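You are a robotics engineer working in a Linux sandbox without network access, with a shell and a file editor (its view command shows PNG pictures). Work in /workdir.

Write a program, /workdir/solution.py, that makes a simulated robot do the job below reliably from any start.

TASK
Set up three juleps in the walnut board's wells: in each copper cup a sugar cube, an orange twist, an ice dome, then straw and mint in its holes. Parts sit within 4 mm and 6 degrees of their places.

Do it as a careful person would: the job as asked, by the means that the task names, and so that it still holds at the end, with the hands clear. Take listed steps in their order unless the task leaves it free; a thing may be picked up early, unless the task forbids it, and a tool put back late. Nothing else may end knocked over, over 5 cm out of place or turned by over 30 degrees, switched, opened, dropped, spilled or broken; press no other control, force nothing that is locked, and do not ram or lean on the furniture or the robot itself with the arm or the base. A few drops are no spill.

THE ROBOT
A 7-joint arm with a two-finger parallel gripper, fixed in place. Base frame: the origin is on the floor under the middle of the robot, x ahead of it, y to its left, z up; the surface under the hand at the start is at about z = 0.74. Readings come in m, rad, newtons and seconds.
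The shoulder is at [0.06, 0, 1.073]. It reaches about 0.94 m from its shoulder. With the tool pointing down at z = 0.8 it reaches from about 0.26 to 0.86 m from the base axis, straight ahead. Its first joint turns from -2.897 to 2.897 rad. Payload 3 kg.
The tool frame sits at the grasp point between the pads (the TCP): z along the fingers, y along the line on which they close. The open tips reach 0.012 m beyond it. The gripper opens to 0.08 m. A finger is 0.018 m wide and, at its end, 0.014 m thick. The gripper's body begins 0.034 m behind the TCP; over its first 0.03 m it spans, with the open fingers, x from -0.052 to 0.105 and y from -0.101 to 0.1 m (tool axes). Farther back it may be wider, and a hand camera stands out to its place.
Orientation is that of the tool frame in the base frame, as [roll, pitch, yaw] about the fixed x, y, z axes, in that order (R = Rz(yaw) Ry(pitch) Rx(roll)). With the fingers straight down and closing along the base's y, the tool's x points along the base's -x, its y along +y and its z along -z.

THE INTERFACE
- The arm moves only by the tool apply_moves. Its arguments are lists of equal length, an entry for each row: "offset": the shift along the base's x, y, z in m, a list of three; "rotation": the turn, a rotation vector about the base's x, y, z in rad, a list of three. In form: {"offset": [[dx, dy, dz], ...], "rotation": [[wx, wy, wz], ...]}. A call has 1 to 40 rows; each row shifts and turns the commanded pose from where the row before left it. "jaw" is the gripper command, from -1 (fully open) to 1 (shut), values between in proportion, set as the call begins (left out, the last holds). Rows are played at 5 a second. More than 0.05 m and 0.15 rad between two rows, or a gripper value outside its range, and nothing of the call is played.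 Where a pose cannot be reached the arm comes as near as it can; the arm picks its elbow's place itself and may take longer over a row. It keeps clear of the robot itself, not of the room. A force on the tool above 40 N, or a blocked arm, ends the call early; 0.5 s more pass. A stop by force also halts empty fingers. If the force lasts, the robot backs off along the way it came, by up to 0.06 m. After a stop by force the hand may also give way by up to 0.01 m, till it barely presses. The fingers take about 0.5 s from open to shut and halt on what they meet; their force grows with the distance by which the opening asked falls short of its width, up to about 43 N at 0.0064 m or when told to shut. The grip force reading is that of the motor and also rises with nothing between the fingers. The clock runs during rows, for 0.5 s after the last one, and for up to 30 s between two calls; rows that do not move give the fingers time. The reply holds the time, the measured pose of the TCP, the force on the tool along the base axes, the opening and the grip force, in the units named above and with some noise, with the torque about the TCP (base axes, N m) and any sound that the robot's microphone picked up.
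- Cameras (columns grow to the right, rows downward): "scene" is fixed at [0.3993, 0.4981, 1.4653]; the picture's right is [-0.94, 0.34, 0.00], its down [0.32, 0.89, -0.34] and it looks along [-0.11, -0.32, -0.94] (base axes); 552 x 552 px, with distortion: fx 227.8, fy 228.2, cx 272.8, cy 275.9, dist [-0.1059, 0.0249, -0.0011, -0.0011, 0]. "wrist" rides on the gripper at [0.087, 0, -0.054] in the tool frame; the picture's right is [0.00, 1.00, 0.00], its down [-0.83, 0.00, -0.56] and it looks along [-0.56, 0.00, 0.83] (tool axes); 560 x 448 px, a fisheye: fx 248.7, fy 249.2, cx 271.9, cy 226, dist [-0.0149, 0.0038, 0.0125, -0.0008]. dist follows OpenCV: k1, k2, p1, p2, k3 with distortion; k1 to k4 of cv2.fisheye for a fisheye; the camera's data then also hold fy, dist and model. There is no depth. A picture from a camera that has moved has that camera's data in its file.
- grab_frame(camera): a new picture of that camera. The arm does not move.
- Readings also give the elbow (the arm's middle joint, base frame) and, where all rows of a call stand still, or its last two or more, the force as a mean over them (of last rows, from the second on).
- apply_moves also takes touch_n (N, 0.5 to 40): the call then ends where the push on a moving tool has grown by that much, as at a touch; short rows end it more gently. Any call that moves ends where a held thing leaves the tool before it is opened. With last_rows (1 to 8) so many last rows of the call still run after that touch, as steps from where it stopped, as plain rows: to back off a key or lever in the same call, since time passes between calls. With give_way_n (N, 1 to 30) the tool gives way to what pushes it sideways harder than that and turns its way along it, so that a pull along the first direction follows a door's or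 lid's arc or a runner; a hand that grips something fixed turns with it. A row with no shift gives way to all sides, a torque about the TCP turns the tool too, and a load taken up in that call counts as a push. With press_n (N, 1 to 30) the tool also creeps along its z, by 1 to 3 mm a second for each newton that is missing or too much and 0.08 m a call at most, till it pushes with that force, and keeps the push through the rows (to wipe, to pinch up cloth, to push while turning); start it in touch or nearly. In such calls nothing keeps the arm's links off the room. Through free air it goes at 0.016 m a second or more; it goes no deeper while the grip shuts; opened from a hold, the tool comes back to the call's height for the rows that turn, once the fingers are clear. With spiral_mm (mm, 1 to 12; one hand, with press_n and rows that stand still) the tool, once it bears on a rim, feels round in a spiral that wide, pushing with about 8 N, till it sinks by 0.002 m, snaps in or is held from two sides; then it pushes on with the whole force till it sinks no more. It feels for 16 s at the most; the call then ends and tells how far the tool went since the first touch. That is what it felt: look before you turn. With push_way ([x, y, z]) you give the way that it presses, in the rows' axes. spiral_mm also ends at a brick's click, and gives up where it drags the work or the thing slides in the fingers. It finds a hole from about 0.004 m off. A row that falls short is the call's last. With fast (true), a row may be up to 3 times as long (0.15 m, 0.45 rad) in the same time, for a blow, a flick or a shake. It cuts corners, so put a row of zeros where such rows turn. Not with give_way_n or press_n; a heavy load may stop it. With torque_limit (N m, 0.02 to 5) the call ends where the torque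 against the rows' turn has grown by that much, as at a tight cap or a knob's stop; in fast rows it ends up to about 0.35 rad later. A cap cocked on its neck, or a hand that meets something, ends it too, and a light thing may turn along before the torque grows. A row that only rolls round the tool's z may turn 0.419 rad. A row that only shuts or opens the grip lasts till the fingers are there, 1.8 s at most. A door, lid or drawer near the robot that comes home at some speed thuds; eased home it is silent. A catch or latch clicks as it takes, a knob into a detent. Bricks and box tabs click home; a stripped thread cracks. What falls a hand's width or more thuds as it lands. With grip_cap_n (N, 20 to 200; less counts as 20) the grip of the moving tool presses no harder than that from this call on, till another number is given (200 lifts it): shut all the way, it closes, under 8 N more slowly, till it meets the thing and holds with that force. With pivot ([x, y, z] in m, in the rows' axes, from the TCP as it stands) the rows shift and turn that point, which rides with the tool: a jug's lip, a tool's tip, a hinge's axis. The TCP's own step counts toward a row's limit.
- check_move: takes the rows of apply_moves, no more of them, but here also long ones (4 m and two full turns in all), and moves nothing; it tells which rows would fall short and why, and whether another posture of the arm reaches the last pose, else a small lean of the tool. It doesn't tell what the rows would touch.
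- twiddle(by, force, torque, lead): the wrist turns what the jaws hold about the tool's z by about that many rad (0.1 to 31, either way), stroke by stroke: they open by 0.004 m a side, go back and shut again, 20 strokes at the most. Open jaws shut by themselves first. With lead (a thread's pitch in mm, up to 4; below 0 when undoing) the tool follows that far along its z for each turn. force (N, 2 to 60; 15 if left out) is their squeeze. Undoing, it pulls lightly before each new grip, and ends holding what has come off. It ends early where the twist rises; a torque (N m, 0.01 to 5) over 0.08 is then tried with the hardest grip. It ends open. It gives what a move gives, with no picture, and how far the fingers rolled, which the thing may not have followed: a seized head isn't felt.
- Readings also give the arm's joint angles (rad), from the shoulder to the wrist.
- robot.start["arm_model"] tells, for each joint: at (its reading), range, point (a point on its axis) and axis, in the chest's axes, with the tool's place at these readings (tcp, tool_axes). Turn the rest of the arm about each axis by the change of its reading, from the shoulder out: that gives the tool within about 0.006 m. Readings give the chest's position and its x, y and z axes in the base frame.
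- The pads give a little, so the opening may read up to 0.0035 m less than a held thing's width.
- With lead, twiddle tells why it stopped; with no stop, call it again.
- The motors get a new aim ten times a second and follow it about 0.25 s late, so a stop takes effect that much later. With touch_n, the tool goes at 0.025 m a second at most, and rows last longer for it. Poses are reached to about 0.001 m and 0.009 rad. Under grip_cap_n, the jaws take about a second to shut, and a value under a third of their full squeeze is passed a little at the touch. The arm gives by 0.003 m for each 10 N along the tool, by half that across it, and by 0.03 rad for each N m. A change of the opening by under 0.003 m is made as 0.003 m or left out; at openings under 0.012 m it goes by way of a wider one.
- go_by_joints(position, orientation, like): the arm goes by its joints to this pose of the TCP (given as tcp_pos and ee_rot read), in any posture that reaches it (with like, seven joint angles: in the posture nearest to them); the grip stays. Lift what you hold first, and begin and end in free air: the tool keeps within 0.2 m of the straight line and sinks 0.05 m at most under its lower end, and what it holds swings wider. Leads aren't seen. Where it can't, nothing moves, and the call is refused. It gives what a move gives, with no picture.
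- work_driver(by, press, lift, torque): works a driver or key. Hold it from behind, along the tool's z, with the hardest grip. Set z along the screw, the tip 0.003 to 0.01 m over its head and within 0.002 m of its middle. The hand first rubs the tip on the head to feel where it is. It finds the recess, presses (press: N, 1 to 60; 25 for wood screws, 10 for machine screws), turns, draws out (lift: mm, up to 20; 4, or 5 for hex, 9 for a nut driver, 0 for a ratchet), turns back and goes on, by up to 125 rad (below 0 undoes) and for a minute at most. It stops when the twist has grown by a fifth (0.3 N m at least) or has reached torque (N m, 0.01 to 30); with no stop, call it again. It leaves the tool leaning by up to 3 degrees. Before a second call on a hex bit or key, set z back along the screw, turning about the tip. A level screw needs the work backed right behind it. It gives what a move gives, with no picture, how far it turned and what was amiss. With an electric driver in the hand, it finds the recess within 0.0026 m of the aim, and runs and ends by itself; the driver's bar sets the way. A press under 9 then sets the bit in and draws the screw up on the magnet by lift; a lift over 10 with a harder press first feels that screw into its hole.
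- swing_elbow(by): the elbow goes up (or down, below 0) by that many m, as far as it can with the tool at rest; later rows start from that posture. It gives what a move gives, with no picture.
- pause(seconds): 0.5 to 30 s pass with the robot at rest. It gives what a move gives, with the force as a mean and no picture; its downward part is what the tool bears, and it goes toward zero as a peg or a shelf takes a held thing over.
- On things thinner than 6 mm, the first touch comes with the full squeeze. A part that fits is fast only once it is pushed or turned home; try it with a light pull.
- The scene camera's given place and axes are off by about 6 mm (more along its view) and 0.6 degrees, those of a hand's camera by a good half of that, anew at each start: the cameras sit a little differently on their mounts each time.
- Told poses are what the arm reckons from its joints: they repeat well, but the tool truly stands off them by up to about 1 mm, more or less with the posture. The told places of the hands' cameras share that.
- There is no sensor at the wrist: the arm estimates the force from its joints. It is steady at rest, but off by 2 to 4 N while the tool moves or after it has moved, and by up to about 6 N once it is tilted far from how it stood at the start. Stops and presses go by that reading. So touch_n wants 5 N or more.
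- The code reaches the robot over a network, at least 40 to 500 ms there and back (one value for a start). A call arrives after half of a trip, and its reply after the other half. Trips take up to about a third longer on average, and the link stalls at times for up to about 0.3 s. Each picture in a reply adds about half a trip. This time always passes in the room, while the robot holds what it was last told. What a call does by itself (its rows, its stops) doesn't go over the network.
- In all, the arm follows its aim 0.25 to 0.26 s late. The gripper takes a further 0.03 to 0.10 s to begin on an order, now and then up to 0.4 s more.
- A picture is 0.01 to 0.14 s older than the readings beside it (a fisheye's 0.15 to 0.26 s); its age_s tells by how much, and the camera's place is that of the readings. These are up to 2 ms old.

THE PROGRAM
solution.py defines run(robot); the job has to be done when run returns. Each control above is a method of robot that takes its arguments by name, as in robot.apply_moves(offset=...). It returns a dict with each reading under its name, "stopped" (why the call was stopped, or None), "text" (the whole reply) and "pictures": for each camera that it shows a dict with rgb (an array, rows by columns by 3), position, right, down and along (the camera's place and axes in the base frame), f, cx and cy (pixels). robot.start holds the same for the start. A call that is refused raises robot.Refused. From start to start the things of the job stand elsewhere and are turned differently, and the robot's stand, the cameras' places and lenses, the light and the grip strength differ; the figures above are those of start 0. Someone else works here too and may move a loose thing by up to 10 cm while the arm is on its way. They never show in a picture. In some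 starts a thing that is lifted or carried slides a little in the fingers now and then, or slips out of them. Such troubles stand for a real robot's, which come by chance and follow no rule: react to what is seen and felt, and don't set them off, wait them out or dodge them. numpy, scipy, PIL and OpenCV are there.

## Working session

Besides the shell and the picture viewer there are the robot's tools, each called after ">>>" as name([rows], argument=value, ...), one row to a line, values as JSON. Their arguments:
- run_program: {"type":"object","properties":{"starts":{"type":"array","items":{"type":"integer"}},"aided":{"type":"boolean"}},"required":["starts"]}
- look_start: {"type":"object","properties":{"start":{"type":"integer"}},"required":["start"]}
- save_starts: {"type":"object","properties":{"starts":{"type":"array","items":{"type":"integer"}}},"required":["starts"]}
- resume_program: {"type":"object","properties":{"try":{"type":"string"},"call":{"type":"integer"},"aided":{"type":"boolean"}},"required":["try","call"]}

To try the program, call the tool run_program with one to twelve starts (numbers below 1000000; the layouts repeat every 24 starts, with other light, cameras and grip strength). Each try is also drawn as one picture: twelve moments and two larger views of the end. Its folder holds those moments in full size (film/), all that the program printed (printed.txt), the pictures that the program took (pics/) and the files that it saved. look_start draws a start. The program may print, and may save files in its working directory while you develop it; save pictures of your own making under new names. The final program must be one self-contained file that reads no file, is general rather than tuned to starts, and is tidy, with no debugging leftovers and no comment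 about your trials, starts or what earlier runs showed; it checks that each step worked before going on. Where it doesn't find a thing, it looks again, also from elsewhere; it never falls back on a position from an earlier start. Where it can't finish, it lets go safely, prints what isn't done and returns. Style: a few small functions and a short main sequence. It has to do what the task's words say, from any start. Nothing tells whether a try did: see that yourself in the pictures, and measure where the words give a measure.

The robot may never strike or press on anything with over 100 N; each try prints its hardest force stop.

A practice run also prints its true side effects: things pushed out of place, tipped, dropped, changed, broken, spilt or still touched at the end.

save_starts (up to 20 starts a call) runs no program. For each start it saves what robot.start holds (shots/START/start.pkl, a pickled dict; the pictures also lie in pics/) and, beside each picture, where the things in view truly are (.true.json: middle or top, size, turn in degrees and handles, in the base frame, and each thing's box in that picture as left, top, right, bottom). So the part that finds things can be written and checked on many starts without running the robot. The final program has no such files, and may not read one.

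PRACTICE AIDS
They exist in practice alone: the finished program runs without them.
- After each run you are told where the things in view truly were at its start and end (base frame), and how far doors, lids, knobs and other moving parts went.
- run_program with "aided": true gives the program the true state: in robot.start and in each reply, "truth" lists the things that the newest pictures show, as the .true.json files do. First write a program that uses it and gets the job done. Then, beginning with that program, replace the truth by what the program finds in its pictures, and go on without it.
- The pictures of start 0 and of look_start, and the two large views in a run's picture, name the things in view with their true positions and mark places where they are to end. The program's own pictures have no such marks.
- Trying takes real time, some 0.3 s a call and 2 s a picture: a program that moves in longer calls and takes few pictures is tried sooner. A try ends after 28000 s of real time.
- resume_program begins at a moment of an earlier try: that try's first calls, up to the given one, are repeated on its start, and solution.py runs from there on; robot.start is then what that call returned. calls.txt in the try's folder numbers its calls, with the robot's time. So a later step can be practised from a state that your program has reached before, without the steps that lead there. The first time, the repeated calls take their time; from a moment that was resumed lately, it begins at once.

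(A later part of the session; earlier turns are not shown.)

```bash
cd /workdir && cat src/a_geom.py src/b_arm.py src/h_plan.py
```

```text
"""Sets up three juleps in the walnut board's wells, as the recipe card shows them.

The hand camera surveys the counter and finds the parts. Each part is then looked at closely, gripped in
a way that keeps the hand clear at both ends, put in its place and checked there.
"""
from collections import namedtuple
from contextlib import suppress
from copy import copy
from itertools import chain, islice, product

import cv2
import numpy as np
from scipy import ndimage
from scipy.optimize import least_squares
from scipy.spatial.transform import Rotation

UP = np.array([0.0, 0.0, 1.0])
TOOL_DOWN = np.diag([-1.0, 1.0, -1.0])
LENS = np.array([0.087, 0.0, -0.054])      # the hand camera's nominal place in the tool frame
PAD = (0.009, 0.0092, 0.0094)              # a finger pad's half width, thickness and reach beyond the TCP
FINGERTIP = 0.012

COUNTER = 0.74
FLOOR = 0.004                              # the thickness of a cup's floor, of the dish and of the ice pan
BOARD_SIZE = (0.135, 0.0475, 0.022)        # half length, half width, height
WELL_PITCH, WELL_RADIUS, WELL_DEPTH = 0.088, 0.0264, 0.010
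CUP_HEIGHT, CUP_MOUTH, CUP_FOOT, CUP_INSIDE = 0.095, 0.0282, 0.0251, 0.022
HOLE_HEIGHT, HOLE_DEPTH, HOLE_OFFSET, HOLE_RADIUS = 0.078, 0.056, 0.0125, 0.0041
HOLE_PLAY = 0.0027                         # of a stalk, from the middle of a dome's hole to each of its four walls
CUBE_SIDE, TWIST_TOP = 0.015, 0.0115
STICK, CROWN = 0.1245, 0.110               # the length of a straw or stalk; where a stalk's leaves sit
STRAW_RADIUS, STEM_RADIUS = 0.0035, 0.0022
BLOCK_DEPTH = 0.03                         # of the holes in which straws and stalks are stored
POKE_HEIGHT = 0.0028                       # of a stalk's tip over a cup's floor while it nudges

# outline: (height, radius) pairs. seat: where its foot belongs, in the frame of what carries it.
# grip: the height at which it is held. tilts: of the tool against its axis, the best first.
# sides: the yaws at which it can be gripped. turns: in how many positions round its axis it looks the same.
# width: between the pads. pinch: the opening asked to hold it. opening: to reach round it.
Kind = namedtuple("Kind", "name outline seat grip tilts sides turns width pinch opening")
ROUND = 24
ALL_ROUND = tuple(np.arange(ROUND) * 2 * np.pi / ROUND)
BOARD = Kind("walnut board", None, None, None, None, None, 2, None, None, None)
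CUP = Kind("copper cup", ((0, 0.026), (CUP_HEIGHT, 0.030)), (0, 0, BOARD_SIZE[2] - WELL_DEPTH),
           0.084, (0, 0.2, -0.2, 0.4, 0.6, 0.8, 1.0), ALL_ROUND, ROUND, 0.0585, 0.054, 0.072)
CUBE = Kind("sugar cube", ((0, 0.0105), (CUBE_SIDE, 0.0105)), (0, -0.009, FLOOR),
            0.0178, (0, 0.2, -0.2, 0.3, -0.3), ALL_ROUND[::6], 4, 0.0144, 0.011, 0.024)
TWIST = Kind("orange twist", ((0, 0.012), (0.014, 0.012)), (0, 0.0095, FLOOR),
             0.0132, (0, 0.2, -0.2, 0.3, -0.3), ALL_ROUND[::12], 1, 0.0144, 0.011, 0.023)
DOME = Kind("ice dome", ((0, 0.023), (0.05, 0.026), (0.052, 0.029), (0.066, 0.026), (0.076, 0.016), (0.08, 0.003)),
            (0, 0, 0.045), 0.056, (0, 0.15, -0.15, 0.3, -0.3, 0.55, 0.8, 1.0), ALL_ROUND[1::2], 2, 0.056, 0.051, 0.068)
STRAW = Kind("straw", ((0, STRAW_RADIUS), (STICK, STRAW_RADIUS)), (HOLE_OFFSET, 0, HOLE_HEIGHT - HOLE_DEPTH),
             0.113, (0, 0.2, -0.15, 0.4, 0.6), ALL_ROUND, ROUND, 0.007, 0.0069, 0.018)
MINT = Kind("mint stalk", ((0, STEM_RADIUS), (0.098, STEM_RADIUS), (0.103, 0.012), (CROWN, 0.0155), (0.118, 0.012),
                           (STICK, 0.003)), (-HOLE_OFFSET, 0, HOLE_HEIGHT - HOLE_DEPTH),
            CROWN, (0, 0.3, 0.75, 0.9, 0.62, 1.1, 1.3, 1.45), ALL_ROUND, ROUND, 0.030, 0.026, 0.039)
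KINDS = (BOARD, CUP, CUBE, TWIST, DOME, STRAW, MINT)


# ------------------------------------------------------------------ geometry

def unit(v):
    v = np.asarray(v, float)
    return v / (np.linalg.norm(v, axis=-1, keepdims=True) + 1e-12)


def turn(vector):
    return cv2.Rodrigues(np.asarray(vector, float))[0]


def turn_vector(matrix):
    return Rotation.from_matrix(matrix).as_rotvec()


def wrap(angle, period=2 * np.pi):
    return (angle + period / 2) % period - period / 2


def heading(angle):
    return np.array([np.cos(angle), np.sin(angle), 0.0])


def bearing(v):
    return np.arctan2(v[1], v[0])


def at_height(p, z):
    return np.array([p[0], p[1], z])


def apart(a, b):
    """Distance between two places, seen from above."""
    return np.hypot(a[0] - b[0], a[1] - b[1])


def facing(yaw, tilt=0.0):
    """Tool axes with the fingers down, the camera looking along yaw, and the fingers tilted that way."""
    return turn(yaw * UP) @ turn([0.0, -tilt, 0.0]) @ TOOL_DOWN


def swing(a, b):
    """The shortest rotation vector that turns direction a into direction b."""
    axis = np.cross(a, b)
    return unit(axis) * np.arctan2(np.linalg.norm(axis), np.dot(a, b))


def ramp(x, low, high):
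    """Goes from 0 at low to 1 at high."""
    return np.clip((x - low) / (high - low), 0.0, 1.0)


def circle(count):
    """Level directions all round."""
    angles = np.arange(count) * 2 * np.pi / count
    return np.c_[np.cos(angles), np.sin(angles), np.zeros(count)]


def ring_round(way, radius):
    """Eight offsets round a direction."""
    return radius * circle(8) @ turn(swing(UP, way)).T


def box_skin(low, high, step):
    """Points on the faces of a box."""
    axes = [np.linspace(a, b, int(abs(b - a) / step) + 2) for a, b in zip(low, high)]
    points = np.stack(np.meshgrid(*axes), -1).reshape(-1, 3)
    return points[((points == low) | (points == high)).any(1)]


def thinned(points, cell):
    """One point from each small cube of space."""
    return points[np.unique(np.round(points / cell) @ [1e8, 1e4, 1.0], return_index=True)[1]]


class Pose(namedtuple("Pose", "p R")):
    """A place and three axes. pose @ other chains poses, pose(points) carries points out of its frame."""

    def __matmul__(self, other):
        return Pose(self.p + self.R @ other.p, self.R @ other.R)

    def __call__(self, points):
        return self.p + np.asarray(points) @ self.R.T

    def inverse(self):
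        return Pose(-self.p @ self.R, self.R.T)

    def shifted(self, by):
        return Pose(self.p + by, self.R)

    def backed(self, by):
        return self.shifted(-by * self.R[:, 2])

    def spun(self, angle):
        return Pose(self.p, self.R @ turn(angle * UP))


class Part:
    """A thing of the job. Its frame sits under its middle, z along its axis, x to the right once it is in place."""

    def __init__(self, kind, foot, yaw=0.0, way=UP, quality=1.0):
        self.kind, self.quality = kind, quality
        self.pose = Pose(np.array(foot, float), turn(swing(UP, way)) @ turn(yaw * UP))

    foot = property(lambda self: self.pose.p)
    way = property(lambda self: self.pose.R[:, 2])
    yaw = property(lambda self: bearing(self.pose.R[:, 0]))
    middle = property(lambda self: self.pose(UP * (self.kind.outline[-1][0] / 2 if self.kind.outline else 0.0)))

    def face(self, yaw):
        """Of the positions that the pictures can't tell apart, takes the one nearest to yaw."""
        self.pose = self.pose.spun(yaw + wrap(self.yaw - yaw, 2 * np.pi / max(self.kind.turns, 2)) - self.yaw)
        return self


def skin(kind, step=0.0015):
    """Points on the surface of a thing, in its own frame."""
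    if kind is BOARD:
        return box_skin([-BOARD_SIZE[0], -BOARD_SIZE[1], BOARD_SIZE[2]], BOARD_SIZE, step)
    corners = np.array([(0.0, 0.0), *kind.outline, (kind.outline[-1][0], 0.0)])
    rings = np.vstack([np.linspace(a, b, int(np.linalg.norm(b - a) / step) + 2) for a, b in zip(corners, corners[1:])])
    return np.vstack([height * UP + radius * circle(int(2 * np.pi * radius / step) + 3) for height, radius in rings])


# ------------------------------------------------------------------ the arm

class Kinematics:
    """The arm's joints, to tell beforehand which poses it can reach."""

    def __init__(self, start):
        model = start["arm_model"]
        chest = np.array(start["chest position"])
        self.zero = np.array(model["at"])
        self.limits = np.array(model["range"])
        self.points = np.array(model["point"]) + chest
        self.axes = unit(model["axis"])
        self.tcp = np.array(model["tcp"]) + chest
        self.tool = Rotation.from_euler("xyz", start["ee_rot"]).as_matrix()
        self.shoulder = self.points[0]

    def forward(self, q):
        R, t, points, axes = np.eye(3), np.zeros(3), [], []
        for point, axis, angle in zip(self.points, self.axes, q - self.zero):
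            points.append(R @ point + t)
            axes.append(R @ axis)
            R = R @ turn(axis * angle)
            t = points[-1] - R @ point
        return R @ self.tcp + t, R @ self.tool, np.array(points), np.array(axes)

    def azimuth(self, p):
        return bearing(p - self.shoulder)

    def split(self, pose):
        """A tool orientation as its lean from straight down and a yaw within the last joint's range."""
        lean = swing(-UP, pose.R[:, 2])
        yaw = bearing(-(turn(-lean) @ pose.R)[:, 0])
        middle = self.azimuth(pose.p) - self.limits[6].mean()
        return lean, middle + wrap(yaw - middle)

    def swivel(self, q):
        """How far the elbow is swung aside from its highest place."""
        shoulder, elbow, wrist = self.forward(q)[2][[0, 3, 4]]
        normal = unit(np.cross(wrist - shoulder, elbow - shoulder))
        return np.arcsin(abs(normal[2]) / np.hypot(*unit(wrist - shoulder)[:2]) / 1.001)

    def wound_up(self, q):
        """Tells whether the elbow is swung far aside, the shoulder near its stop, or the wrist flipped over."""
        return self.swivel(q) > 0.5 or abs(q[0]) > 2.6 or (q[5] < 0 and abs(q[4]) > 1)

    @staticmethod
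    def unease(q):
        """A cost for an elbow that is stretched or folded, and for a wrist so straight that it may flip over."""
        return 2 * ramp(q[3], 0.8, 0.5) + 2 * ramp(q[3], 2.7, 3.0) + 2 * ramp(q[5], 0.25, -0.1)

    def forearm(self, q):
        """Points round the forearm, whose wrist end bulges to one side."""
        _, _, points, axes = self.forward(q)
        rim = 0.056 * circle(16) @ turn(swing(UP, axes[5])).T
        return np.vstack([points[4] - back * axes[4] + side * axes[5] + rim
                          for back in (0.0, 0.07, 0.14, 0.21) for side in (-0.05, 0.0, 0.065, 0.13)])

    def solve(self, pose):
        """Elbow-up joint angles for a pose, or None where it lies out of easy reach."""
        low, high = self.limits[:, 0] + 0.06, self.limits[:, 1] - 0.06
        low[[2, 3, 5]], high[2] = (-0.1, 0.56, -0.2), 0.1
        azimuth = self.azimuth(pose.p)
        q = np.array([azimuth, 0.4, 0.0, 1.9, 0.0, 0.8, azimuth - self.split(pose)[1]])
        for _ in range(60):
            q = np.clip(q, low, high)
            here, axes_now, points, axes = self.forward(q)
            error = np.r_[pose.p - here, 0.3 * turn_vector(pose.R @ axes_now.T)]
            if np.linalg.norm(error) < 5e-4:
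                return q
            J = np.vstack([np.cross(axes, here - points).T, 0.3 * axes.T])
            step = J.T @ np.linalg.solve(J @ J.T + 2e-4 * np.eye(6), error)
            J[:, ((q <= low) & (step < 0)) | ((q >= high) & (step > 0))] = 0.0
            step = J.T @ np.linalg.solve(J @ J.T + 2e-4 * np.eye(6), error)
            q = q + step * min(1.0, 0.4 / (np.abs(step).max() + 1e-9))
        return None


class Arm:
    """Moves the tool to absolute poses and keeps the newest readings."""

    def __init__(self, robot):
        self.robot = robot
        self.joints = Kinematics(robot.start)
        self.read(robot.start)
        self.aim, self.resting = self.pose, False

    def read(self, reply):
        self.pose = Pose(np.array(reply["tcp_pos"]), Rotation.from_euler("xyz", reply["ee_rot"]).as_matrix())
        self.q, self.stopped = np.array(reply["joint angles"]), reply.get("stopped")
        self.width, self.squeeze = reply["grip_width"], reply["finger_force"]

    def steps(self, start, end, stride):
        """Poses from start to end, near enough to each other to be rows."""
        (lean0, yaw0), (lean1, yaw1) = self.joints.split(start), self.joints.split(end)
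        angle = np.linalg.norm(lean1 - lean0) + abs(yaw1 - yaw0)
        count = int(np.ceil(max(np.linalg.norm(end.p - start.p) / stride, angle / 0.14, 1)))
        return [Pose(start.p + (end.p - start.p) * s,
                     turn(lean0 + (lean1 - lean0) * s) @ facing(yaw0 + (yaw1 - yaw0) * s))
                for s in np.arange(1, count + 1) / count]

    def miss(self):
        """How far the tool stands from its aim, a turn of a tenth of a radian counting as a centimetre."""
        return max(np.linalg.norm(self.pose.p - self.aim.p), 0.1 * np.linalg.norm(turn_vector(self.pose.R @ self.aim.R.T)))

    def play(self, *poses, stride=0.04, **options):
        """Sends the rows that lead through the poses; tells whether they all ran."""
        path = [self.aim]
        for pose in poses:
            path += self.steps(path[-1], pose, stride)
        self.resting = len(poses) > 2 and poses[-1] is poses[-3]
        for first in range(0, len(path) - 1, 40):
            part = path[first:first + 41]
            self.read(self.robot.apply_moves(
                offset=[(b.p - a.p).tolist() for a, b in zip(part, part[1:])],
                rotation=[turn_vector(b.R @ a.R.T).tolist() for a, b in zip(part, part[1:])], **options))
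            self.aim = part[-1]
            if self.stopped or self.miss() > 0.012:
                self.aim, self.resting = self.pose, False
                return False
        return True

    def move(self, *poses, **options):
        """Goes through the poses, making up for a small shortfall; tells whether the last one was reached."""
        for _ in range(3):
            if not self.play(*poses, **options):
                return False
            if self.miss() < 0.002:
                return True
            self.aim, poses = self.pose, poses[-1:]
        return False

    def feel(self, *poses):
        """Goes slowly through the poses; tells whether it got there without touching anything."""
        return self.play(*poses, touch_n=6)

    def rest(self):
        if not self.resting:
            self.play(self.aim, self.aim, self.aim)

    def open(self, width, rows=2):
        self.play(*[self.aim] * rows, jaw=float(np.clip(1 - width / 0.04, -1, 1)), grip_cap_n=20)
        self.resting = False

    def by_joints(self, pose):
        """Goes to a pose in free air and takes the elbow-up posture there."""
        like = self.joints.solve(pose)
        if like is not None:
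            with suppress(self.robot.Refused):
                self.read(self.robot.go_by_joints(position=pose.p.tolist(), like=like.tolist(),
                                                  orientation=Rotation.from_matrix(pose.R).as_euler("xyz").tolist()))
                self.aim, self.resting = self.pose, False

    def raise_elbow(self):
        if self.joints.swivel(self.q) > 0.15:
            with suppress(self.robot.Refused):
                self.read(self.robot.swing_elbow(by=0.2))
                self.move(self.aim)


# ------------------------------------------------------------------ choosing a grip

def tips(pose):
    """The corners of the fingertips, seen along the line on which they close."""
    return pose([[-PAD[0], 0, FINGERTIP], [PAD[0], 0, FINGERTIP]])


def grasp_on(kind, tilt, yaw):
    """The tool's pose in a part's frame. Leaves, and things taken aslant, are held nearer to the fingertips."""
    if kind in (CUBE, TWIST):
        return Pose((kind.grip - PAD[2] + (0.004 if kind is CUBE else 0.008) * abs(tilt)) * UP, facing(yaw, tilt)).backed(PAD[2])
    return Pose(kind.grip * UP, facing(yaw, tilt)).backed(0.004 * (kind is MINT or abs(tilt) > 0.5))


def girth(part, tool):
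    """How wide a part is between the pads of a tool at this pose. A stalk's crown is a little flattened."""
    return part.kind.width * (1 - 0.2 * (part.kind is MINT) * (part.way @ tool.R[:, 1]) ** 2)


def crown_grasps(stalk):
    """Tool poses that take a lying stalk by its leaves from any side, with the fingers beside its stem,
    each with a cost for how near to the pads' edges it holds them."""
    crown, options = stalk.pose(CROWN * UP), []
    for yaw, tilt, roll in product(ALL_ROUND, np.outer([1, -1], [0.04, 0.12, 0.2, 0.32, 0.5, 0.75]).flat, (0.0, 0.2, -0.2)):
        R = facing(yaw, tilt) @ turn([roll, 0.0, 0.0])
        if stalk.way @ R[:, 2] < -0.8:
            continue
        stem = np.outer(np.linspace(-0.06, -0.01, 26), stalk.way @ R)
        stem = stem[np.abs(stem[:, 1]) > 0.012]
        for aside, depth in product((0.0, 0.005, -0.005, 0.0085, -0.0085), (0.001, 0.0065, 0.01, 0.014)):
            pose = Pose(crown - R @ [aside, 0.0, depth], R)
            beside = np.maximum(np.abs(stem[:, 0] + aside) - PAD[0], stem[:, 2] + depth - FINGERTIP)
            if (beside[np.abs(stem[:, 1]) < 0.036] > STEM_RADIUS + 0.0007).all():
                options.append((pose, 0.5 * abs(roll) + 80 * abs(aside) + 100 * depth))
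    return options


def parting(kind):
    """The opening that lets go of a part."""
    return kind.opening if kind in (CUP, DOME, MINT) else kind.width + 0.005


def release_pose(kind, seat, grasp):
    """The tool's pose for letting go of a part over its seat, the fingertips just clear of the cup or the straw."""
    pose = seat @ grasp
    if kind in (CUP, STRAW) or (kind is MINT and abs(pose.R[:, 0] @ seat.R[:, 0]) > 0.99):
        return pose
    top = seat.p[2] + (STICK + 0.003 if kind is MINT else CUP_HEIGHT - kind.seat[2] + 0.0015)
    return pose.shifted(UP * (top - tips(pose)[:, 2].min()))


def clear_of_counter(pose, kind):
    """The tool's pose, raised if the hand would touch the counter as it lets go of a part there."""
    return pose.shifted(UP * max(COUNTER + 0.002 - pose(hand_skin(parting(kind)))[:, 2].min(), 0.0))


def sight_line(grasp):
    """Points between the camera and the foot of a held stick, in the tool frame."""
    return np.linspace(LENS, grasp.inverse()(0.03 * UP), 40)[:-4]


class Planner:
    """Weighs tool poses by the room round the hand and by the arm's reach."""
    LIMIT = 11.0

    def __init__(self, joints, relief):
        self.joints, self.relief, self.shunned = joints, relief, []

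    def cost(self, pose, hand):
        lean = np.arccos(np.clip(-pose.R[2, 2], -1, 1))
        if lean > 1.55:
            return np.inf
        failed = sum(np.linalg.norm(pose.p - other.p) < 0.012 and np.abs(pose.R - other.R).max() < 0.4
                     for other in self.shunned)
        return max(self.relief.fine(pose(hand)), self.relief.fine(pose.backed(0.04)(hand))) + 0.3 * lean ** 2 + 3 * failed

    def strain(self, pose, rise):
        """The cost of reaching a pose, and the same pose this much higher, with the arm."""
        postures = []
        for near in (pose, pose.backed(0.03), pose.shifted(rise * UP)):
            postures.append(self.joints.solve(near))
            if postures[-1] is None:
                return np.inf
        forearm = self.joints.forearm(postures[0])
        return self.relief.fine(forearm) + 0.3 * self.relief.fine(forearm - 0.03 * UP) + self.joints.unease(postures[0])

    def costs(self, poses, hand, rise=0.025):
        """The cost of each pose; those out of reach, and those much worse than the best, count as impossible."""
        costs, best = np.array([self.cost(pose, hand) for pose in poses]), np.inf
        for k in np.argsort(costs):
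            costs[k] += self.strain(poses[k], rise) if costs[k] < min(self.LIMIT, best + 4) else np.inf
            best = min(best, costs[k])
        return np.where(costs < self.LIMIT, costs, np.inf)

    def best(self, options, opening):
        """The least cost among poses that each bring a cost of their own, and the pose that has it."""
        hand, best = hand_skin(opening), (np.inf, None)
        for pose, cost in sorted(options, key=lambda option: option[1]):
            for weigh in (lambda: self.cost(pose, hand), lambda: self.strain(pose, 0.02)):
                cost += weigh() if cost < min(best[0], self.LIMIT) else np.inf
            if cost < min(best[0], self.LIMIT):
                best = (cost, pose)
        return best

    def grasp(self, part, seat, at_pick, at_seat):
        """The cost of the best way to take a part to its seat, the grasp, and the seat's turn that goes with it,
        given what else stands about at either end."""
        kind, best = part.kind, (np.inf, None, 0.0)
        yaws, rise = np.array(kind.sides), 0.07 if kind in (DOME, STRAW, MINT) else 0.025
        spin = np.abs(wrap(yaws[:, None] - yaws))
        alike = np.abs(wrap(spin, 2 * np.pi / kind.turns)) < 1e-6
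        turning = np.where(alike, 0.0 if kind.turns == ROUND else 0.3 * (spin > 0.1), np.inf)
        picking, seating = self.among(at_pick), self.among(at_seat)
        for rank, tilt in enumerate(kind.tilts):
            grasps = [grasp_on(kind, tilt, yaw) for yaw in yaws]
            slant = 0.15 * rank + 1.5 * (kind in (CUBE, TWIST) and rank > 0)
            if slant < best[0]:
                pick = picking.costs([part.pose @ grasp for grasp in grasps], hand_skin(kind.opening)) + slant
                if pick.min() < best[0]:
                    hand = np.vstack([hand_skin(parting(kind))] + [sight_line(grasps[0])] * (kind is MINT))
                    total = pick[:, None] + turning + seating.costs([release_pose(kind, seat, g) for g in grasps], hand, rise)
                    i, j = np.unravel_index(total.argmin(), total.shape)
                    best = min(best, (total[i, j], grasps[i], yaws[j] - yaws[i]), key=lambda option: option[0])
        return best

    def poker(self, stalk, seat):
        """The cost of the best way to take a stalk and stir round a seat with it, the grasp, and the tool's axes there."""
        best = (np.inf, None, None)
        for tilt in (0.75, 0.62, 0.9, 1.1):
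            grasps = [grasp_on(MINT, tilt, yaw) for yaw in ALL_ROUND]
            pick = self.costs([stalk.pose @ grasp for grasp in grasps], hand_skin(MINT.opening)) + tilt
            if pick.min() < best[0]:
                roaming = np.vstack([hand_skin(MINT.width) + way @ grasps[0].R for way in 0.016 * circle(4)])
                work = self.costs([seat @ grasp for grasp in grasps], roaming, 0.11)
                best = min(best, (pick.min() + work.min(), grasps[pick.argmin()], seat.R @ grasps[work.argmin()].R),
                           key=lambda option: option[0])
        return best

    def among(self, parts):
        """A planner for which these parts stand about."""
        planner = copy(self)
        planner.relief = copy(self.relief).stand(parts)
        return planner
```

```bash
cd /workdir && cat src/e_find.py src/f_stick.py
```

```text
# ------------------------------------------------------------------ finding things by their edges

def steepest(profiles, span):
    """Where each profile rises most steeply, and by how much per metre."""
    slope = ndimage.gaussian_filter1d(profiles, 1.5, order=1, mode="nearest") / (span[1] - span[0])
    rows, best = np.arange(len(slope)), np.clip(slope.argmax(1), 1, len(span) - 2)
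    before, top, after = slope[rows, best - 1], slope[rows, best], slope[rows, best + 1]
    shift = np.clip(0.5 * (before - after) / np.minimum(before - 2 * top + after, -1e-9), -1, 1)
    return span[best] + shift * (span[1] - span[0]), top


def fit_outline(pictures, outline, guess, slack, reaches=(0.005, 0.0025), shows=None, shade=lambda p: p.gray):
    """Fits an outline's figures to dark-to-bright edges; tells the share of the outline that was met.

    outline(figures) gives level edges as points, each with the direction to its brighter side.
    """
    figures = guess = np.array(guess, float)
    slack = np.array(slack)
    for reach in reaches:
        points, normals = outline(figures)
        span, marks = np.linspace(-reach, reach, 21), []
        for picture in pictures:
            pixels, weight = picture.view_of(points[:, None] + span[:, None] * normals[:, None])
            offset, rise = steepest(picture.at(shade(picture), pixels), span)
            weight = weight.min(1) * (shows(picture, points, normals) if shows else 1.0)
            marks += [np.c_[np.arange(len(points)), np.tile(picture.place, (len(points), 1)),
                            points + offset[:, None] * normals, weight, rise][weight > 0]]
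        marks = np.vstack(marks)
        if len(marks) < 12:
            return guess, 0.0
        index, lens, spot, clear = marks[:, 0].astype(int), marks[:, 1:4], marks[:, 4:7], ramp(marks[:, 8], 4, 20)
        weight = marks[:, 7] / marks[:, 7].max()

        def gaps(figures):
            points, normals = (part[index] for part in outline(figures))
            met = lens + (spot - lens) * ((points[:, 2] - lens[:, 2]) / (spot[:, 2] - lens[:, 2]))[:, None]
            return ((met - points) * normals).sum(1) / 0.0005

        def misfit(figures):
            gap = gaps(figures)
            return np.r_[np.sqrt(weight * clear) * gap / (1 + gap ** 2) ** 0.35, (figures - guess) / slack]

        figures = least_squares(misfit, figures, x_scale=slack, max_nfev=30).x
    return figures, np.average(clear * (np.abs(gaps(figures)) < 2), weights=weight)


def rectangle(half_length, half_width, step):
    """Points round a rectangle, short of its corners, with their outward directions."""
    points, normals = [], []
    for side in (-1, 1):
        for t in np.linspace(-0.75, 0.75, max(int(1.5 * half_length / step), 5)):
            points.append([t * half_length, side * half_width, 0.0])
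            normals.append([0.0, side, 0.0])
        for t in np.linspace(-0.75, 0.75, max(int(1.5 * half_width / step), 5)):
            points.append([side * half_length, t * half_width, 0.0])
            normals.append([side, 0.0, 0.0])
    return np.array(points), np.array(normals)


def far_side(picture, points, normals):
    """Tells which edges of a top face stand free against what lies behind them."""
    return ((points - picture.place) * normals).sum(1) > 0.0


def fit_board(pictures, middle, yaw):
    points, normals = rectangle(*BOARD_SIZE[:2], 0.004)
    sides, ways = len(points), circle(36)
    points = np.vstack([points] + [ways * WELL_RADIUS + [k * WELL_PITCH, 0, 0] for k in (-1, 0, 1)])
    normals = np.vstack([normals, ways, ways, ways])
    well = np.arange(len(points)) >= sides

    def outline(f):
        grown = points + normals * np.where(well, f[4], f[3])[:, None]
        return grown @ turn(f[2] * UP).T + [f[0], f[1], COUNTER + BOARD_SIZE[2]], normals @ turn(f[2] * UP).T

    f, share = fit_outline(pictures, outline, [*middle[:2], yaw, 0, 0], [0.01, 0.01, 0.1, 1e-4, 1e-4],
                           (0.008, 0.004, 0.0025), lambda *edge: far_side(*edge) | well)
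    return Part(BOARD, at_height(f, COUNTER), f[2], quality=share)


def find_boards(pictures, middle, reach):
    grid, (length, width, height) = Grid(middle, reach + BOARD_SIZE[0], 0.003), BOARD_SIZE
    walnut = blend(pictures, (ramp(p.red, 0.07, 0.15) * ramp(p.light, -0.15, -0.35) * ramp(p.blue, -0.42, -0.28)
                              for p in pictures), grid.points(COUNTER + height))
    score, middle, yaw = grid.best(
        lambda yaw: 3 * grid.box(walnut, yaw, length, width) - 2 * grid.box(walnut, yaw, length + 0.01, width + 0.01),
        np.radians(np.arange(0, 180, 2)), COUNTER)
    return sure([fit_board(pictures, middle, yaw)] if score > 0.6 else [], 0.35)


def sure(parts, least):
    """The parts that were seen well enough, the best first, each once."""
    kept = []
    for part in sorted(parts, key=lambda part: -part.quality):
        if part.quality >= least and all(np.linalg.norm(part.middle - other.middle) > 0.008 for other in kept):
            kept.append(part)
    return kept


def fit_cup(pictures, rim):
    ways = circle(48)
    f, share = fit_outline(pictures, lambda f: (f[:3] + ways * f[3], ways), [*rim, CUP_MOUTH],
                           [0.01, 0.01, 0.002, 0.0003])
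    foot = f[:3] - CUP_HEIGHT * UP
    return Part(CUP, at_height(foot, COUNTER) if foot[2] < COUNTER + 0.003 else foot, quality=share)


def find_cups(pictures, middle, reach, floor=COUNTER):
    grid = Grid(middle, reach + 0.035, 0.002)
    inside = blend(pictures, (ramp(p.light, -0.7, -1.4) * ramp(p.red - p.blue, 0.0, 0.2) for p in pictures),
                   grid.points(floor + CUP_HEIGHT))
    score = grid.ring(inside, 0.019, 0.026) - grid.ring(inside, 0.030, 0.035)
    return sure([fit_cup(pictures, rim) for rim in grid.peaks(score, 0.3, 0.03, floor + CUP_HEIGHT)], 0.5)


def fit_near_arc(picture, middle, radius, reach, shade):
    """The middle of a level circle whose side towards the camera shows, and the share of that side that was met."""
    ways = circle(72)
    ways = ways[ways @ unit(at_height(picture.place - middle, 0.0)) > 0.35]
    f, share = fit_outline([picture], lambda f: (at_height(f, middle[2]) + ways * f[2], ways), [*middle[:2], radius],
                           [0.01, 0.01, 0.0001], (reach, 0.004, 0.0025), shade=shade)
    return at_height(f, middle[2]), share


def fit_held_cup(picture, pose):
    """The cup that hangs from the fingers about at this pose, measured by the edge of its foot against marble."""
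    edge, share = fit_near_arc(picture, pose(0.0025 * UP), CUP_FOOT, 0.014, lambda p: 0.5 * ramp(p.red - p.blue, 0.45, 0.05))
    return hung(CUP, pose, edge - 0.0025 * pose.R[:, 2], pose(CUP.grip * UP), share)


def fit_well(picture, seat):
    """The seat in a well, measured by the edge of its mouth if that shows clearly."""
    mouth, share = fit_near_arc(picture, seat(WELL_DEPTH * UP), WELL_RADIUS, 0.005, lambda p: 0.5 * p.light)
    return Pose(mouth - WELL_DEPTH * UP, seat.R) if share > 0.6 else seat


def hung(kind, pose, foot, upper, quality=1.0):
    """A part turned from a pose, no more than it takes to have its axis run from foot through upper."""
    part = Part(kind, foot, quality=quality)
    part.pose = Pose(foot, turn(swing(pose.R[:, 2], upper - foot)) @ pose.R)
    return part


def fit_dome(pictures, middle, yaw):
    ways, side = np.tile(circle(20), (2, 1)), np.repeat([-1.0, 1.0], 20)
    slope = np.outer(0.45 * side * ways[:, 0], UP)

    def outline(f):
        points = np.outer(side * HOLE_OFFSET, [1, 0, 0]) + (ways - slope) * f[4]
        return points @ turn(f[3] * UP).T + f[:3], ways @ turn(f[3] * UP).T

    f, share = fit_outline(pictures, outline, [*middle, yaw, HOLE_RADIUS], [0.005, 0.005, 0.002, 0.3, 0.0003],
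                           (0.003, 0.002))
    return Part(DOME, f[:3] - HOLE_HEIGHT * UP, f[3], quality=share)


def find_domes(pictures, middle, reach, floor=COUNTER + FLOOR):
    grid, z = Grid(middle, reach + 0.022, 0.0012), floor + HOLE_HEIGHT
    gray, cool = cv2.split(blend(pictures, (np.dstack([p.gray, p.blue - p.red]) for p in pictures), grid.points(z)))
    around = grid.ring(gray, 0.006, 0.009)
    score = (1 - grid.ring(gray, 0.0, 0.0035) / (around + 0.05)) * ramp(around, 0.35, 0.6)
    holes = grid.peaks(score * ramp(grid.ring(cool, 0.006, 0.009), 0.02, 0.1), 0.15, 0.006, z)
    return sure([fit_dome(pictures, (a + b) / 2, bearing(b - a)) for i, a in enumerate(holes) for b in holes[:i]
                 if abs(apart(a, b) - 2 * HOLE_OFFSET) < 0.004], 0.7)


def fit_cube(pictures, top):
    grid, half = Grid(top, 0.02, 0.0005), CUBE_SIDE / 2
    gray, near = blend(pictures, (p.gray for p in pictures), grid.points(top[2])), grid.round(top, 0.005)
    _, top, yaw = grid.best(lambda yaw: grid.box(gray, yaw, half, half) - grid.box(gray, yaw, 0.01, 0.01) + near,
                            np.radians(np.arange(0, 90, 5)), top[2])
    points, normals = rectangle(half, half, 0.001)

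    def outline(f):
        return (points + normals * f[4]) @ turn(f[3] * UP).T + f[:3], -normals @ turn(f[3] * UP).T

    f, share = fit_outline(pictures, outline, [*top, yaw, 0.0], [0.003, 0.003, 0.0005, 0.2, 0.0003], (0.002, 0.0015),
                           lambda picture, points, normals: np.where(far_side(picture, points, -normals), 1.0, 0.3))
    return Part(CUBE, f[:3] - CUBE_SIDE * UP, f[3], quality=share)


def find_cubes(pictures, middle, reach, floor=COUNTER + FLOOR):
    grid = Grid(middle, reach + 0.017, 0.0012)
    white = blend(pictures, (np.minimum(p.gray, 1.1) * ramp(p.red - p.blue, 0.3, 0.15) for p in pictures),
                  grid.points(floor + CUBE_SIDE))
    score = grid.ring(white, 0.0, 0.006) - grid.ring(white, 0.012, 0.017)
    return sure([fit_cube(pictures, top) for top in grid.peaks(score, 0.25, 0.008, floor + CUBE_SIDE)], 0.72)


def peel(picture):
    return ramp(picture.red, 0.15, 0.4) * ramp(picture.blue, -0.15, -0.5)


def fit_twist(pictures, top):
    """A twist by the two turns of its peel. They look the same from either end."""
    grid = Grid(top, 0.022, 0.0005)
    orange = blend(pictures, (peel(p) * np.minimum(p.gray / 0.5, 1.2) for p in pictures), grid.points(top[2]))
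    near = grid.round(top, 0.006)

    def bands(x, y):
        return (abs(y) < 0.0075) & (abs(abs(x + 0.21 * y) - 0.005) < 0.0042)

    def beside(x, y):
        return (abs(y) < 0.011) & (abs(x + 0.21 * y) < 0.013) & ~bands(x, y)

    score, top, yaw = grid.best(
        lambda yaw: grid.mean(orange, bands, 0.015, yaw) - grid.mean(orange, beside, 0.019, yaw) + near,
        np.radians(np.arange(0, 180, 2)), top[2])
    return Part(TWIST, top - TWIST_TOP * UP, yaw, quality=score - 1)


def find_twists(pictures, middle, reach, floor=COUNTER + FLOOR):
    grid = Grid(middle, reach + 0.018, 0.0012)
    orange = blend(pictures, map(peel, pictures), grid.points(floor + TWIST_TOP))
    score = grid.ring(orange, 0.0, 0.007) - 1.5 * grid.ring(orange, 0.014, 0.018)
    return sure([fit_twist(pictures, top) for top in grid.peaks(score, 0.5, 0.008, floor + TWIST_TOP)], 0.45)


# ------------------------------------------------------------------ finding straws and stalks

def leaf(picture):
    return ramp(np.minimum(-1.5 * picture.red - 0.6 * picture.blue, -0.9 * picture.blue + 0.05), 0.08, 0.32)


def soot(picture):
    return ramp(picture.light, -0.5, -1.15) * ramp(picture.red, 0.3, 0.15)


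def thin(layer):
    """What is left of a layer without its broad patches."""
    return cv2.morphologyEx(layer, cv2.MORPH_TOPHAT, cv2.getStructuringElement(cv2.MORPH_ELLIPSE, (19, 19)))


def agreed_points(pictures, layers, middle, reach):
    """Points in the room on which the marked pixels of several pictures agree."""
    rng, cloud, levels = np.random.default_rng(0), [], COUNTER + np.arange(0.001, 0.14, 0.002)
    wide = [cv2.dilate(layer, np.ones((2, 2))) for layer in layers]
    for picture, layer in zip(pictures, layers):
        smooth = cv2.GaussianBlur(layer, (0, 0), 1.5)
        crest = (smooth >= cv2.dilate(smooth, np.ones((1, 3)))) | (smooth >= cv2.dilate(smooth, np.ones((3, 1))))
        pixels = np.argwhere(crest & (layer > 0.5) & (picture.free > 0))[:, ::-1]
        if len(pixels):
            ground = picture.on_level(pixels, COUNTER + 0.03)
            pixels = pixels[np.maximum(np.abs(ground - middle)[:, :2].max(1) - reach,
                                       np.linalg.norm(ground - picture.place, axis=1) - 0.5) < 0.03]
        if len(pixels):
            pixels = rng.permutation(pixels)[:700]
            rays = picture.rays(pixels)[:, None]
            points = picture.place + rays * (levels[:, None] - picture.place[2]) / rays[..., 2:]
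            others = [k for k, other in enumerate(pictures) if other is not picture]
            support = blend([pictures[k] for k in others], [wide[k] for k in others], points)
            cloud.append(points[np.arange(len(points)), support.argmax(1)][support.max(1) > 0.45])
    return np.vstack(cloud + [np.zeros((0, 3))])


def straight_runs(cloud, most=8):
    """Stretches of a stick's length that a cloud covers well, as their middle and direction."""
    rng, runs, cloud = np.random.default_rng(0), [], thinned(cloud, 0.002)
    while len(cloud) > 10 and len(runs) < most:
        best = (0, None)
        for a in cloud[rng.integers(len(cloud), size=150)]:
            near = cloud[np.linalg.norm(cloud - a, axis=1) < 0.1] - a
            ways = unit(rng.permutation(near[np.linalg.norm(near, axis=1) > 0.03])[:30])
            along = ways @ near.T
            close = (near ** 2).sum(1) - along ** 2 < 0.0025 ** 2
            for k in np.argsort(-close.sum(1))[:6]:
                covered = len(np.unique(np.round(along[k, close[k]] / 0.004)))
                if covered > best[0]:
                    best = (covered, near[close[k]] + a)
        if best[0] < 9:
            break
        middle = best[1].mean(0)
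        way = np.linalg.svd(best[1] - middle, full_matrices=False)[2][0]
        runs.append((middle, way))
        along = (cloud - middle) @ way
        cloud = cloud[(np.linalg.norm(cloud - middle - np.outer(along, way), axis=1) > 0.007) | (abs(along) > 0.1)]
    return runs


def fit_line(pictures, layers, start, end, radius):
    """Fits a stretch of a stick to the stripes that it makes in the pictures; tells the share that was met."""
    share = 0.0
    for reach in (0.005, 0.003):
        way, steps = unit(end - start), np.linspace(0, 1, 24)[:, None]
        points, span, marks = start + steps * (end - start), np.arange(-40, 41) * (reach + 2 * radius) / 40, []
        stripe = np.where(np.abs(span) < radius, 1.0, -1.0)[np.abs(span) < 2 * radius]
        for picture, layer in zip(pictures, layers):
            across = unit(np.cross(way, points - picture.place))
            pixels, weight = picture.view_of(points[:, None] + span[:, None] * across[:, None])
            slant = np.linalg.norm(np.cross(way, unit(points - picture.place)), axis=1)
            match = ndimage.correlate1d(picture.at(layer, pixels), 2 * stripe / len(stripe), mode="nearest")
            match[:, np.abs(span) > reach] = -1.0
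            crest = np.maximum(match - 0.7 * match.max(1, keepdims=True), 0.0) + 1e-9
            spot = points + across * (crest @ span / crest.sum(1))[:, None]
            normal = unit(np.cross(way, spot - picture.place))
            marks.append(np.c_[steps, normal, (normal * spot).sum(1), weight.min(1) * slant ** 2, match.max(1)])
        marks = np.vstack(marks)
        step, normal, level = marks[:, :1], marks[:, 1:4], marks[:, 4]
        weight, clear = marks[:, 5] / (marks[:, 5].max() + 1e-9), ramp(marks[:, 6], 0.15, 0.45)
        rows = np.c_[(1 - step) * normal, step * normal]
        ends = prior = np.r_[start, end]
        for _ in range(8):
            gap = (rows @ ends - level) / 0.0006
            trust = weight * clear / (1 + gap ** 2)
            ends = prior + np.linalg.solve((rows.T * trust) @ rows + 0.01 * np.eye(6), (rows.T * trust) @ (level - rows @ prior))
        start, end = ends[:3], ends[3:]
        share = (weight * clear * (np.abs(gap) < 2)).sum() / (weight.sum() + 1e-9)
    return start, end, share


def line_end(pictures, layers, guess, way, reach):
    """Where a stripe that runs along way stops, near the guess, and how sharply."""
    span = np.arange(-reach, reach, 0.0004)
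    profile = blend(pictures, layers, guess + np.outer(span, way))
    drop = -ndimage.gaussian_filter1d(profile, 5.0, order=1, mode="nearest")
    return guess + span[drop.argmax()] * way, drop.max() * 12.5


def fit_mint(pictures, middle, way):
    """The stalk whose stem runs through middle."""
    layers, span = [leaf(p) for p in pictures], np.arange(-0.11, 0.11, 0.002)
    line = middle + np.outer(span, way)
    green = [ramp(-1.5 * p.red - 0.6 * p.blue, 0.12, 0.3) for p in pictures]
    bulk = ndimage.gaussian_filter1d(blend(pictures, green, line[:, None] + ring_round(way, 0.007)).mean(1), 2.5)
    core, options = blend(pictures, layers, line), []
    for side in (1, -1):
        behind = side * (span[:, None] - span)
        stem = (behind > 0.015) & (behind < CROWN)
        score = np.minimum(bulk, 0.6) + 0.2 * bulk + (stem * (core - bulk)).sum(1) / 47
        options.append((score.max(), side, score.argmax()))
    _, side, at = max(options)
    low, high, share = fit_line(pictures, layers, line[at] - 0.1 * side * way, line[at] - 0.022 * side * way, STEM_RADIUS)
    way = unit(high - low)
    foot, sharp = line_end(pictures, layers, low - 0.011 * way, -way, 0.008)
    if sharp < 0.3:
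        foot = low + (0.1 - CROWN) * way
    grounded = min(foot[2], (foot + CROWN * way)[2] - 0.012) < COUNTER + 0.03
    return Part(MINT, foot, bearing(way), way, quality=share * (bulk[at] > 0.3) * grounded)


def find_mint(pictures, middle, reach):
    cloud = agreed_points(pictures, [thin(leaf(p)) for p in pictures], middle, reach + 0.06)
    return sure([fit_mint(pictures, *run) for run in straight_runs(cloud)], 0.42)


def fit_straw(pictures, middle, way):
    """The straw that runs through middle, measured from its upper end."""
    layers, way = [soot(p) for p in pictures], way * np.sign(way[2] + 1e-9)
    low, high, _ = fit_line(pictures, layers, middle - 0.025 * way, middle + 0.025 * way, STRAW_RADIUS)
    way = unit(high - low)
    line = (low + high) / 2 + np.outer(np.arange(-0.02, 0.11, 0.002), way)
    stripe = blend(pictures, layers, line) - blend(pictures, layers, line[:, None] + ring_round(way, 0.009)).mean(1)
    top = line[np.argmax(np.cumsum(stripe - 0.25))]
    low, high, share = fit_line(pictures, layers, top - 0.08 * way, top - 0.008 * way, STRAW_RADIUS)
    way = unit(high - low)
    top, _ = line_end(pictures, layers, high + 0.008 * way, way, 0.012)
    foot = top - STICK * way
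    if way[2] > 0.95 and abs(foot[2] - COUNTER - 0.012) < 0.014:
        return Part(STRAW, foot + (COUNTER + 0.006 - foot[2]) * way, way=way, quality=share)
    return Part(STRAW, foot, way=way, quality=0.0)


def find_straws(pictures, middle, reach):
    cloud = agreed_points(pictures, [thin(soot(p)) for p in pictures], middle, reach)
    return sure([fit_straw(pictures, *run) for run in straight_runs(cloud[cloud[:, 2] > COUNTER + 0.04], 12)], 0.6)


def stain(kind, picture):
    return leaf(picture) if kind is MINT else soot(picture)


def fit_planted(kind, pictures, seat):
    """The straw or stalk that stands in a dome's hole."""
    layers = [stain(kind, picture) for picture in pictures]
    rises = np.linspace(0.006, 0.034 if kind is MINT else 0.062, 8)[:, None]
    trials = np.stack(np.meshgrid(*[np.linspace(-1, 1, count) for count in (7, 7, 1, 13, 13, 1)]), -1).reshape(-1, 1, 6)
    lines = seat + HOLE_DEPTH * UP + trials[..., :3] * [0.0045, 0.0045, 0] + rises * (UP + trials[..., 3:] * [0.16, 0.16, 0])
    line = lines[blend(pictures, [cv2.GaussianBlur(layer, (0, 0), 2) for layer in layers], lines).mean(1).argmax()]
    low, high, share = fit_line(pictures, layers, line[0], line[-1], kind.outline[0][1])
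    way = unit(high - low)
    return Part(kind, low + way * (seat[2] - low[2]) / way[2], way=way, quality=share)


def fit_held(picture, kind, pose):
    """The straw or stalk that hangs from the fingers about at this pose, measured by its free end."""
    layers, radius = [stain(kind, picture)], kind.outline[0][1]
    length = pose.inverse()(picture.tool.p)[2]
    low, high, share = fit_line([picture], layers, pose(0.008 * UP), pose((length - 0.03) * UP), radius)
    way = unit(high - low)
    end, sharp = line_end([picture], layers, low - 0.008 * way, -way, 0.025)
    lens = picture.place + radius * unit(np.cross(way, np.cross(end - picture.place, way)))
    top, ray = high + 0.03 * way - lens, unit(end - picture.place)
    foot = lens + ray * (ray @ top + np.sqrt(max((ray @ top) ** 2 - top @ top + length ** 2, 0.0)))
    return hung(kind, pose, foot, lens + top, share * (sharp > 0.3))


def still_shows(picture, part):
    """Tells whether a picture from just over a part shows it where it is thought to be."""
    kind = part.kind
    if kind in (STRAW, MINT):
        line = part.pose(np.outer(np.linspace(0.06, 0.115, 12), UP))
        return blend([picture], [cv2.dilate(stain(kind, picture), np.ones((7, 7)))], line).mean() > 0.5
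    if part.way[2] < 0.9:
        return True
    seen, least = {CUP: lambda: (fit_cup([picture], part.pose(CUP_HEIGHT * UP)), 0.55),
                   DOME: lambda: (fit_dome([picture], part.pose(HOLE_HEIGHT * UP), part.yaw), 0.6),
                   CUBE: lambda: (fit_cube([picture], part.pose(CUBE_SIDE * UP)), 0.6),
                   TWIST: lambda: (fit_twist([picture], part.pose(TWIST_TOP * UP)), 0.35)}[kind]()
    return seen.quality > least and apart(seen.foot, part.foot) < 0.004


FINDERS = {BOARD.name: find_boards, CUP.name: find_cups, CUBE.name: find_cubes, TWIST.name: find_twists,
           DOME.name: find_domes, STRAW.name: find_straws, MINT.name: find_mint}


def find(kind, pictures, middle, reach, **where):
    """The things of a kind that the pictures show within reach of a place, the best seen first."""
    return [part for part in FINDERS[kind.name](pictures, middle, reach, **where) if apart(part.middle, middle) < reach]
```

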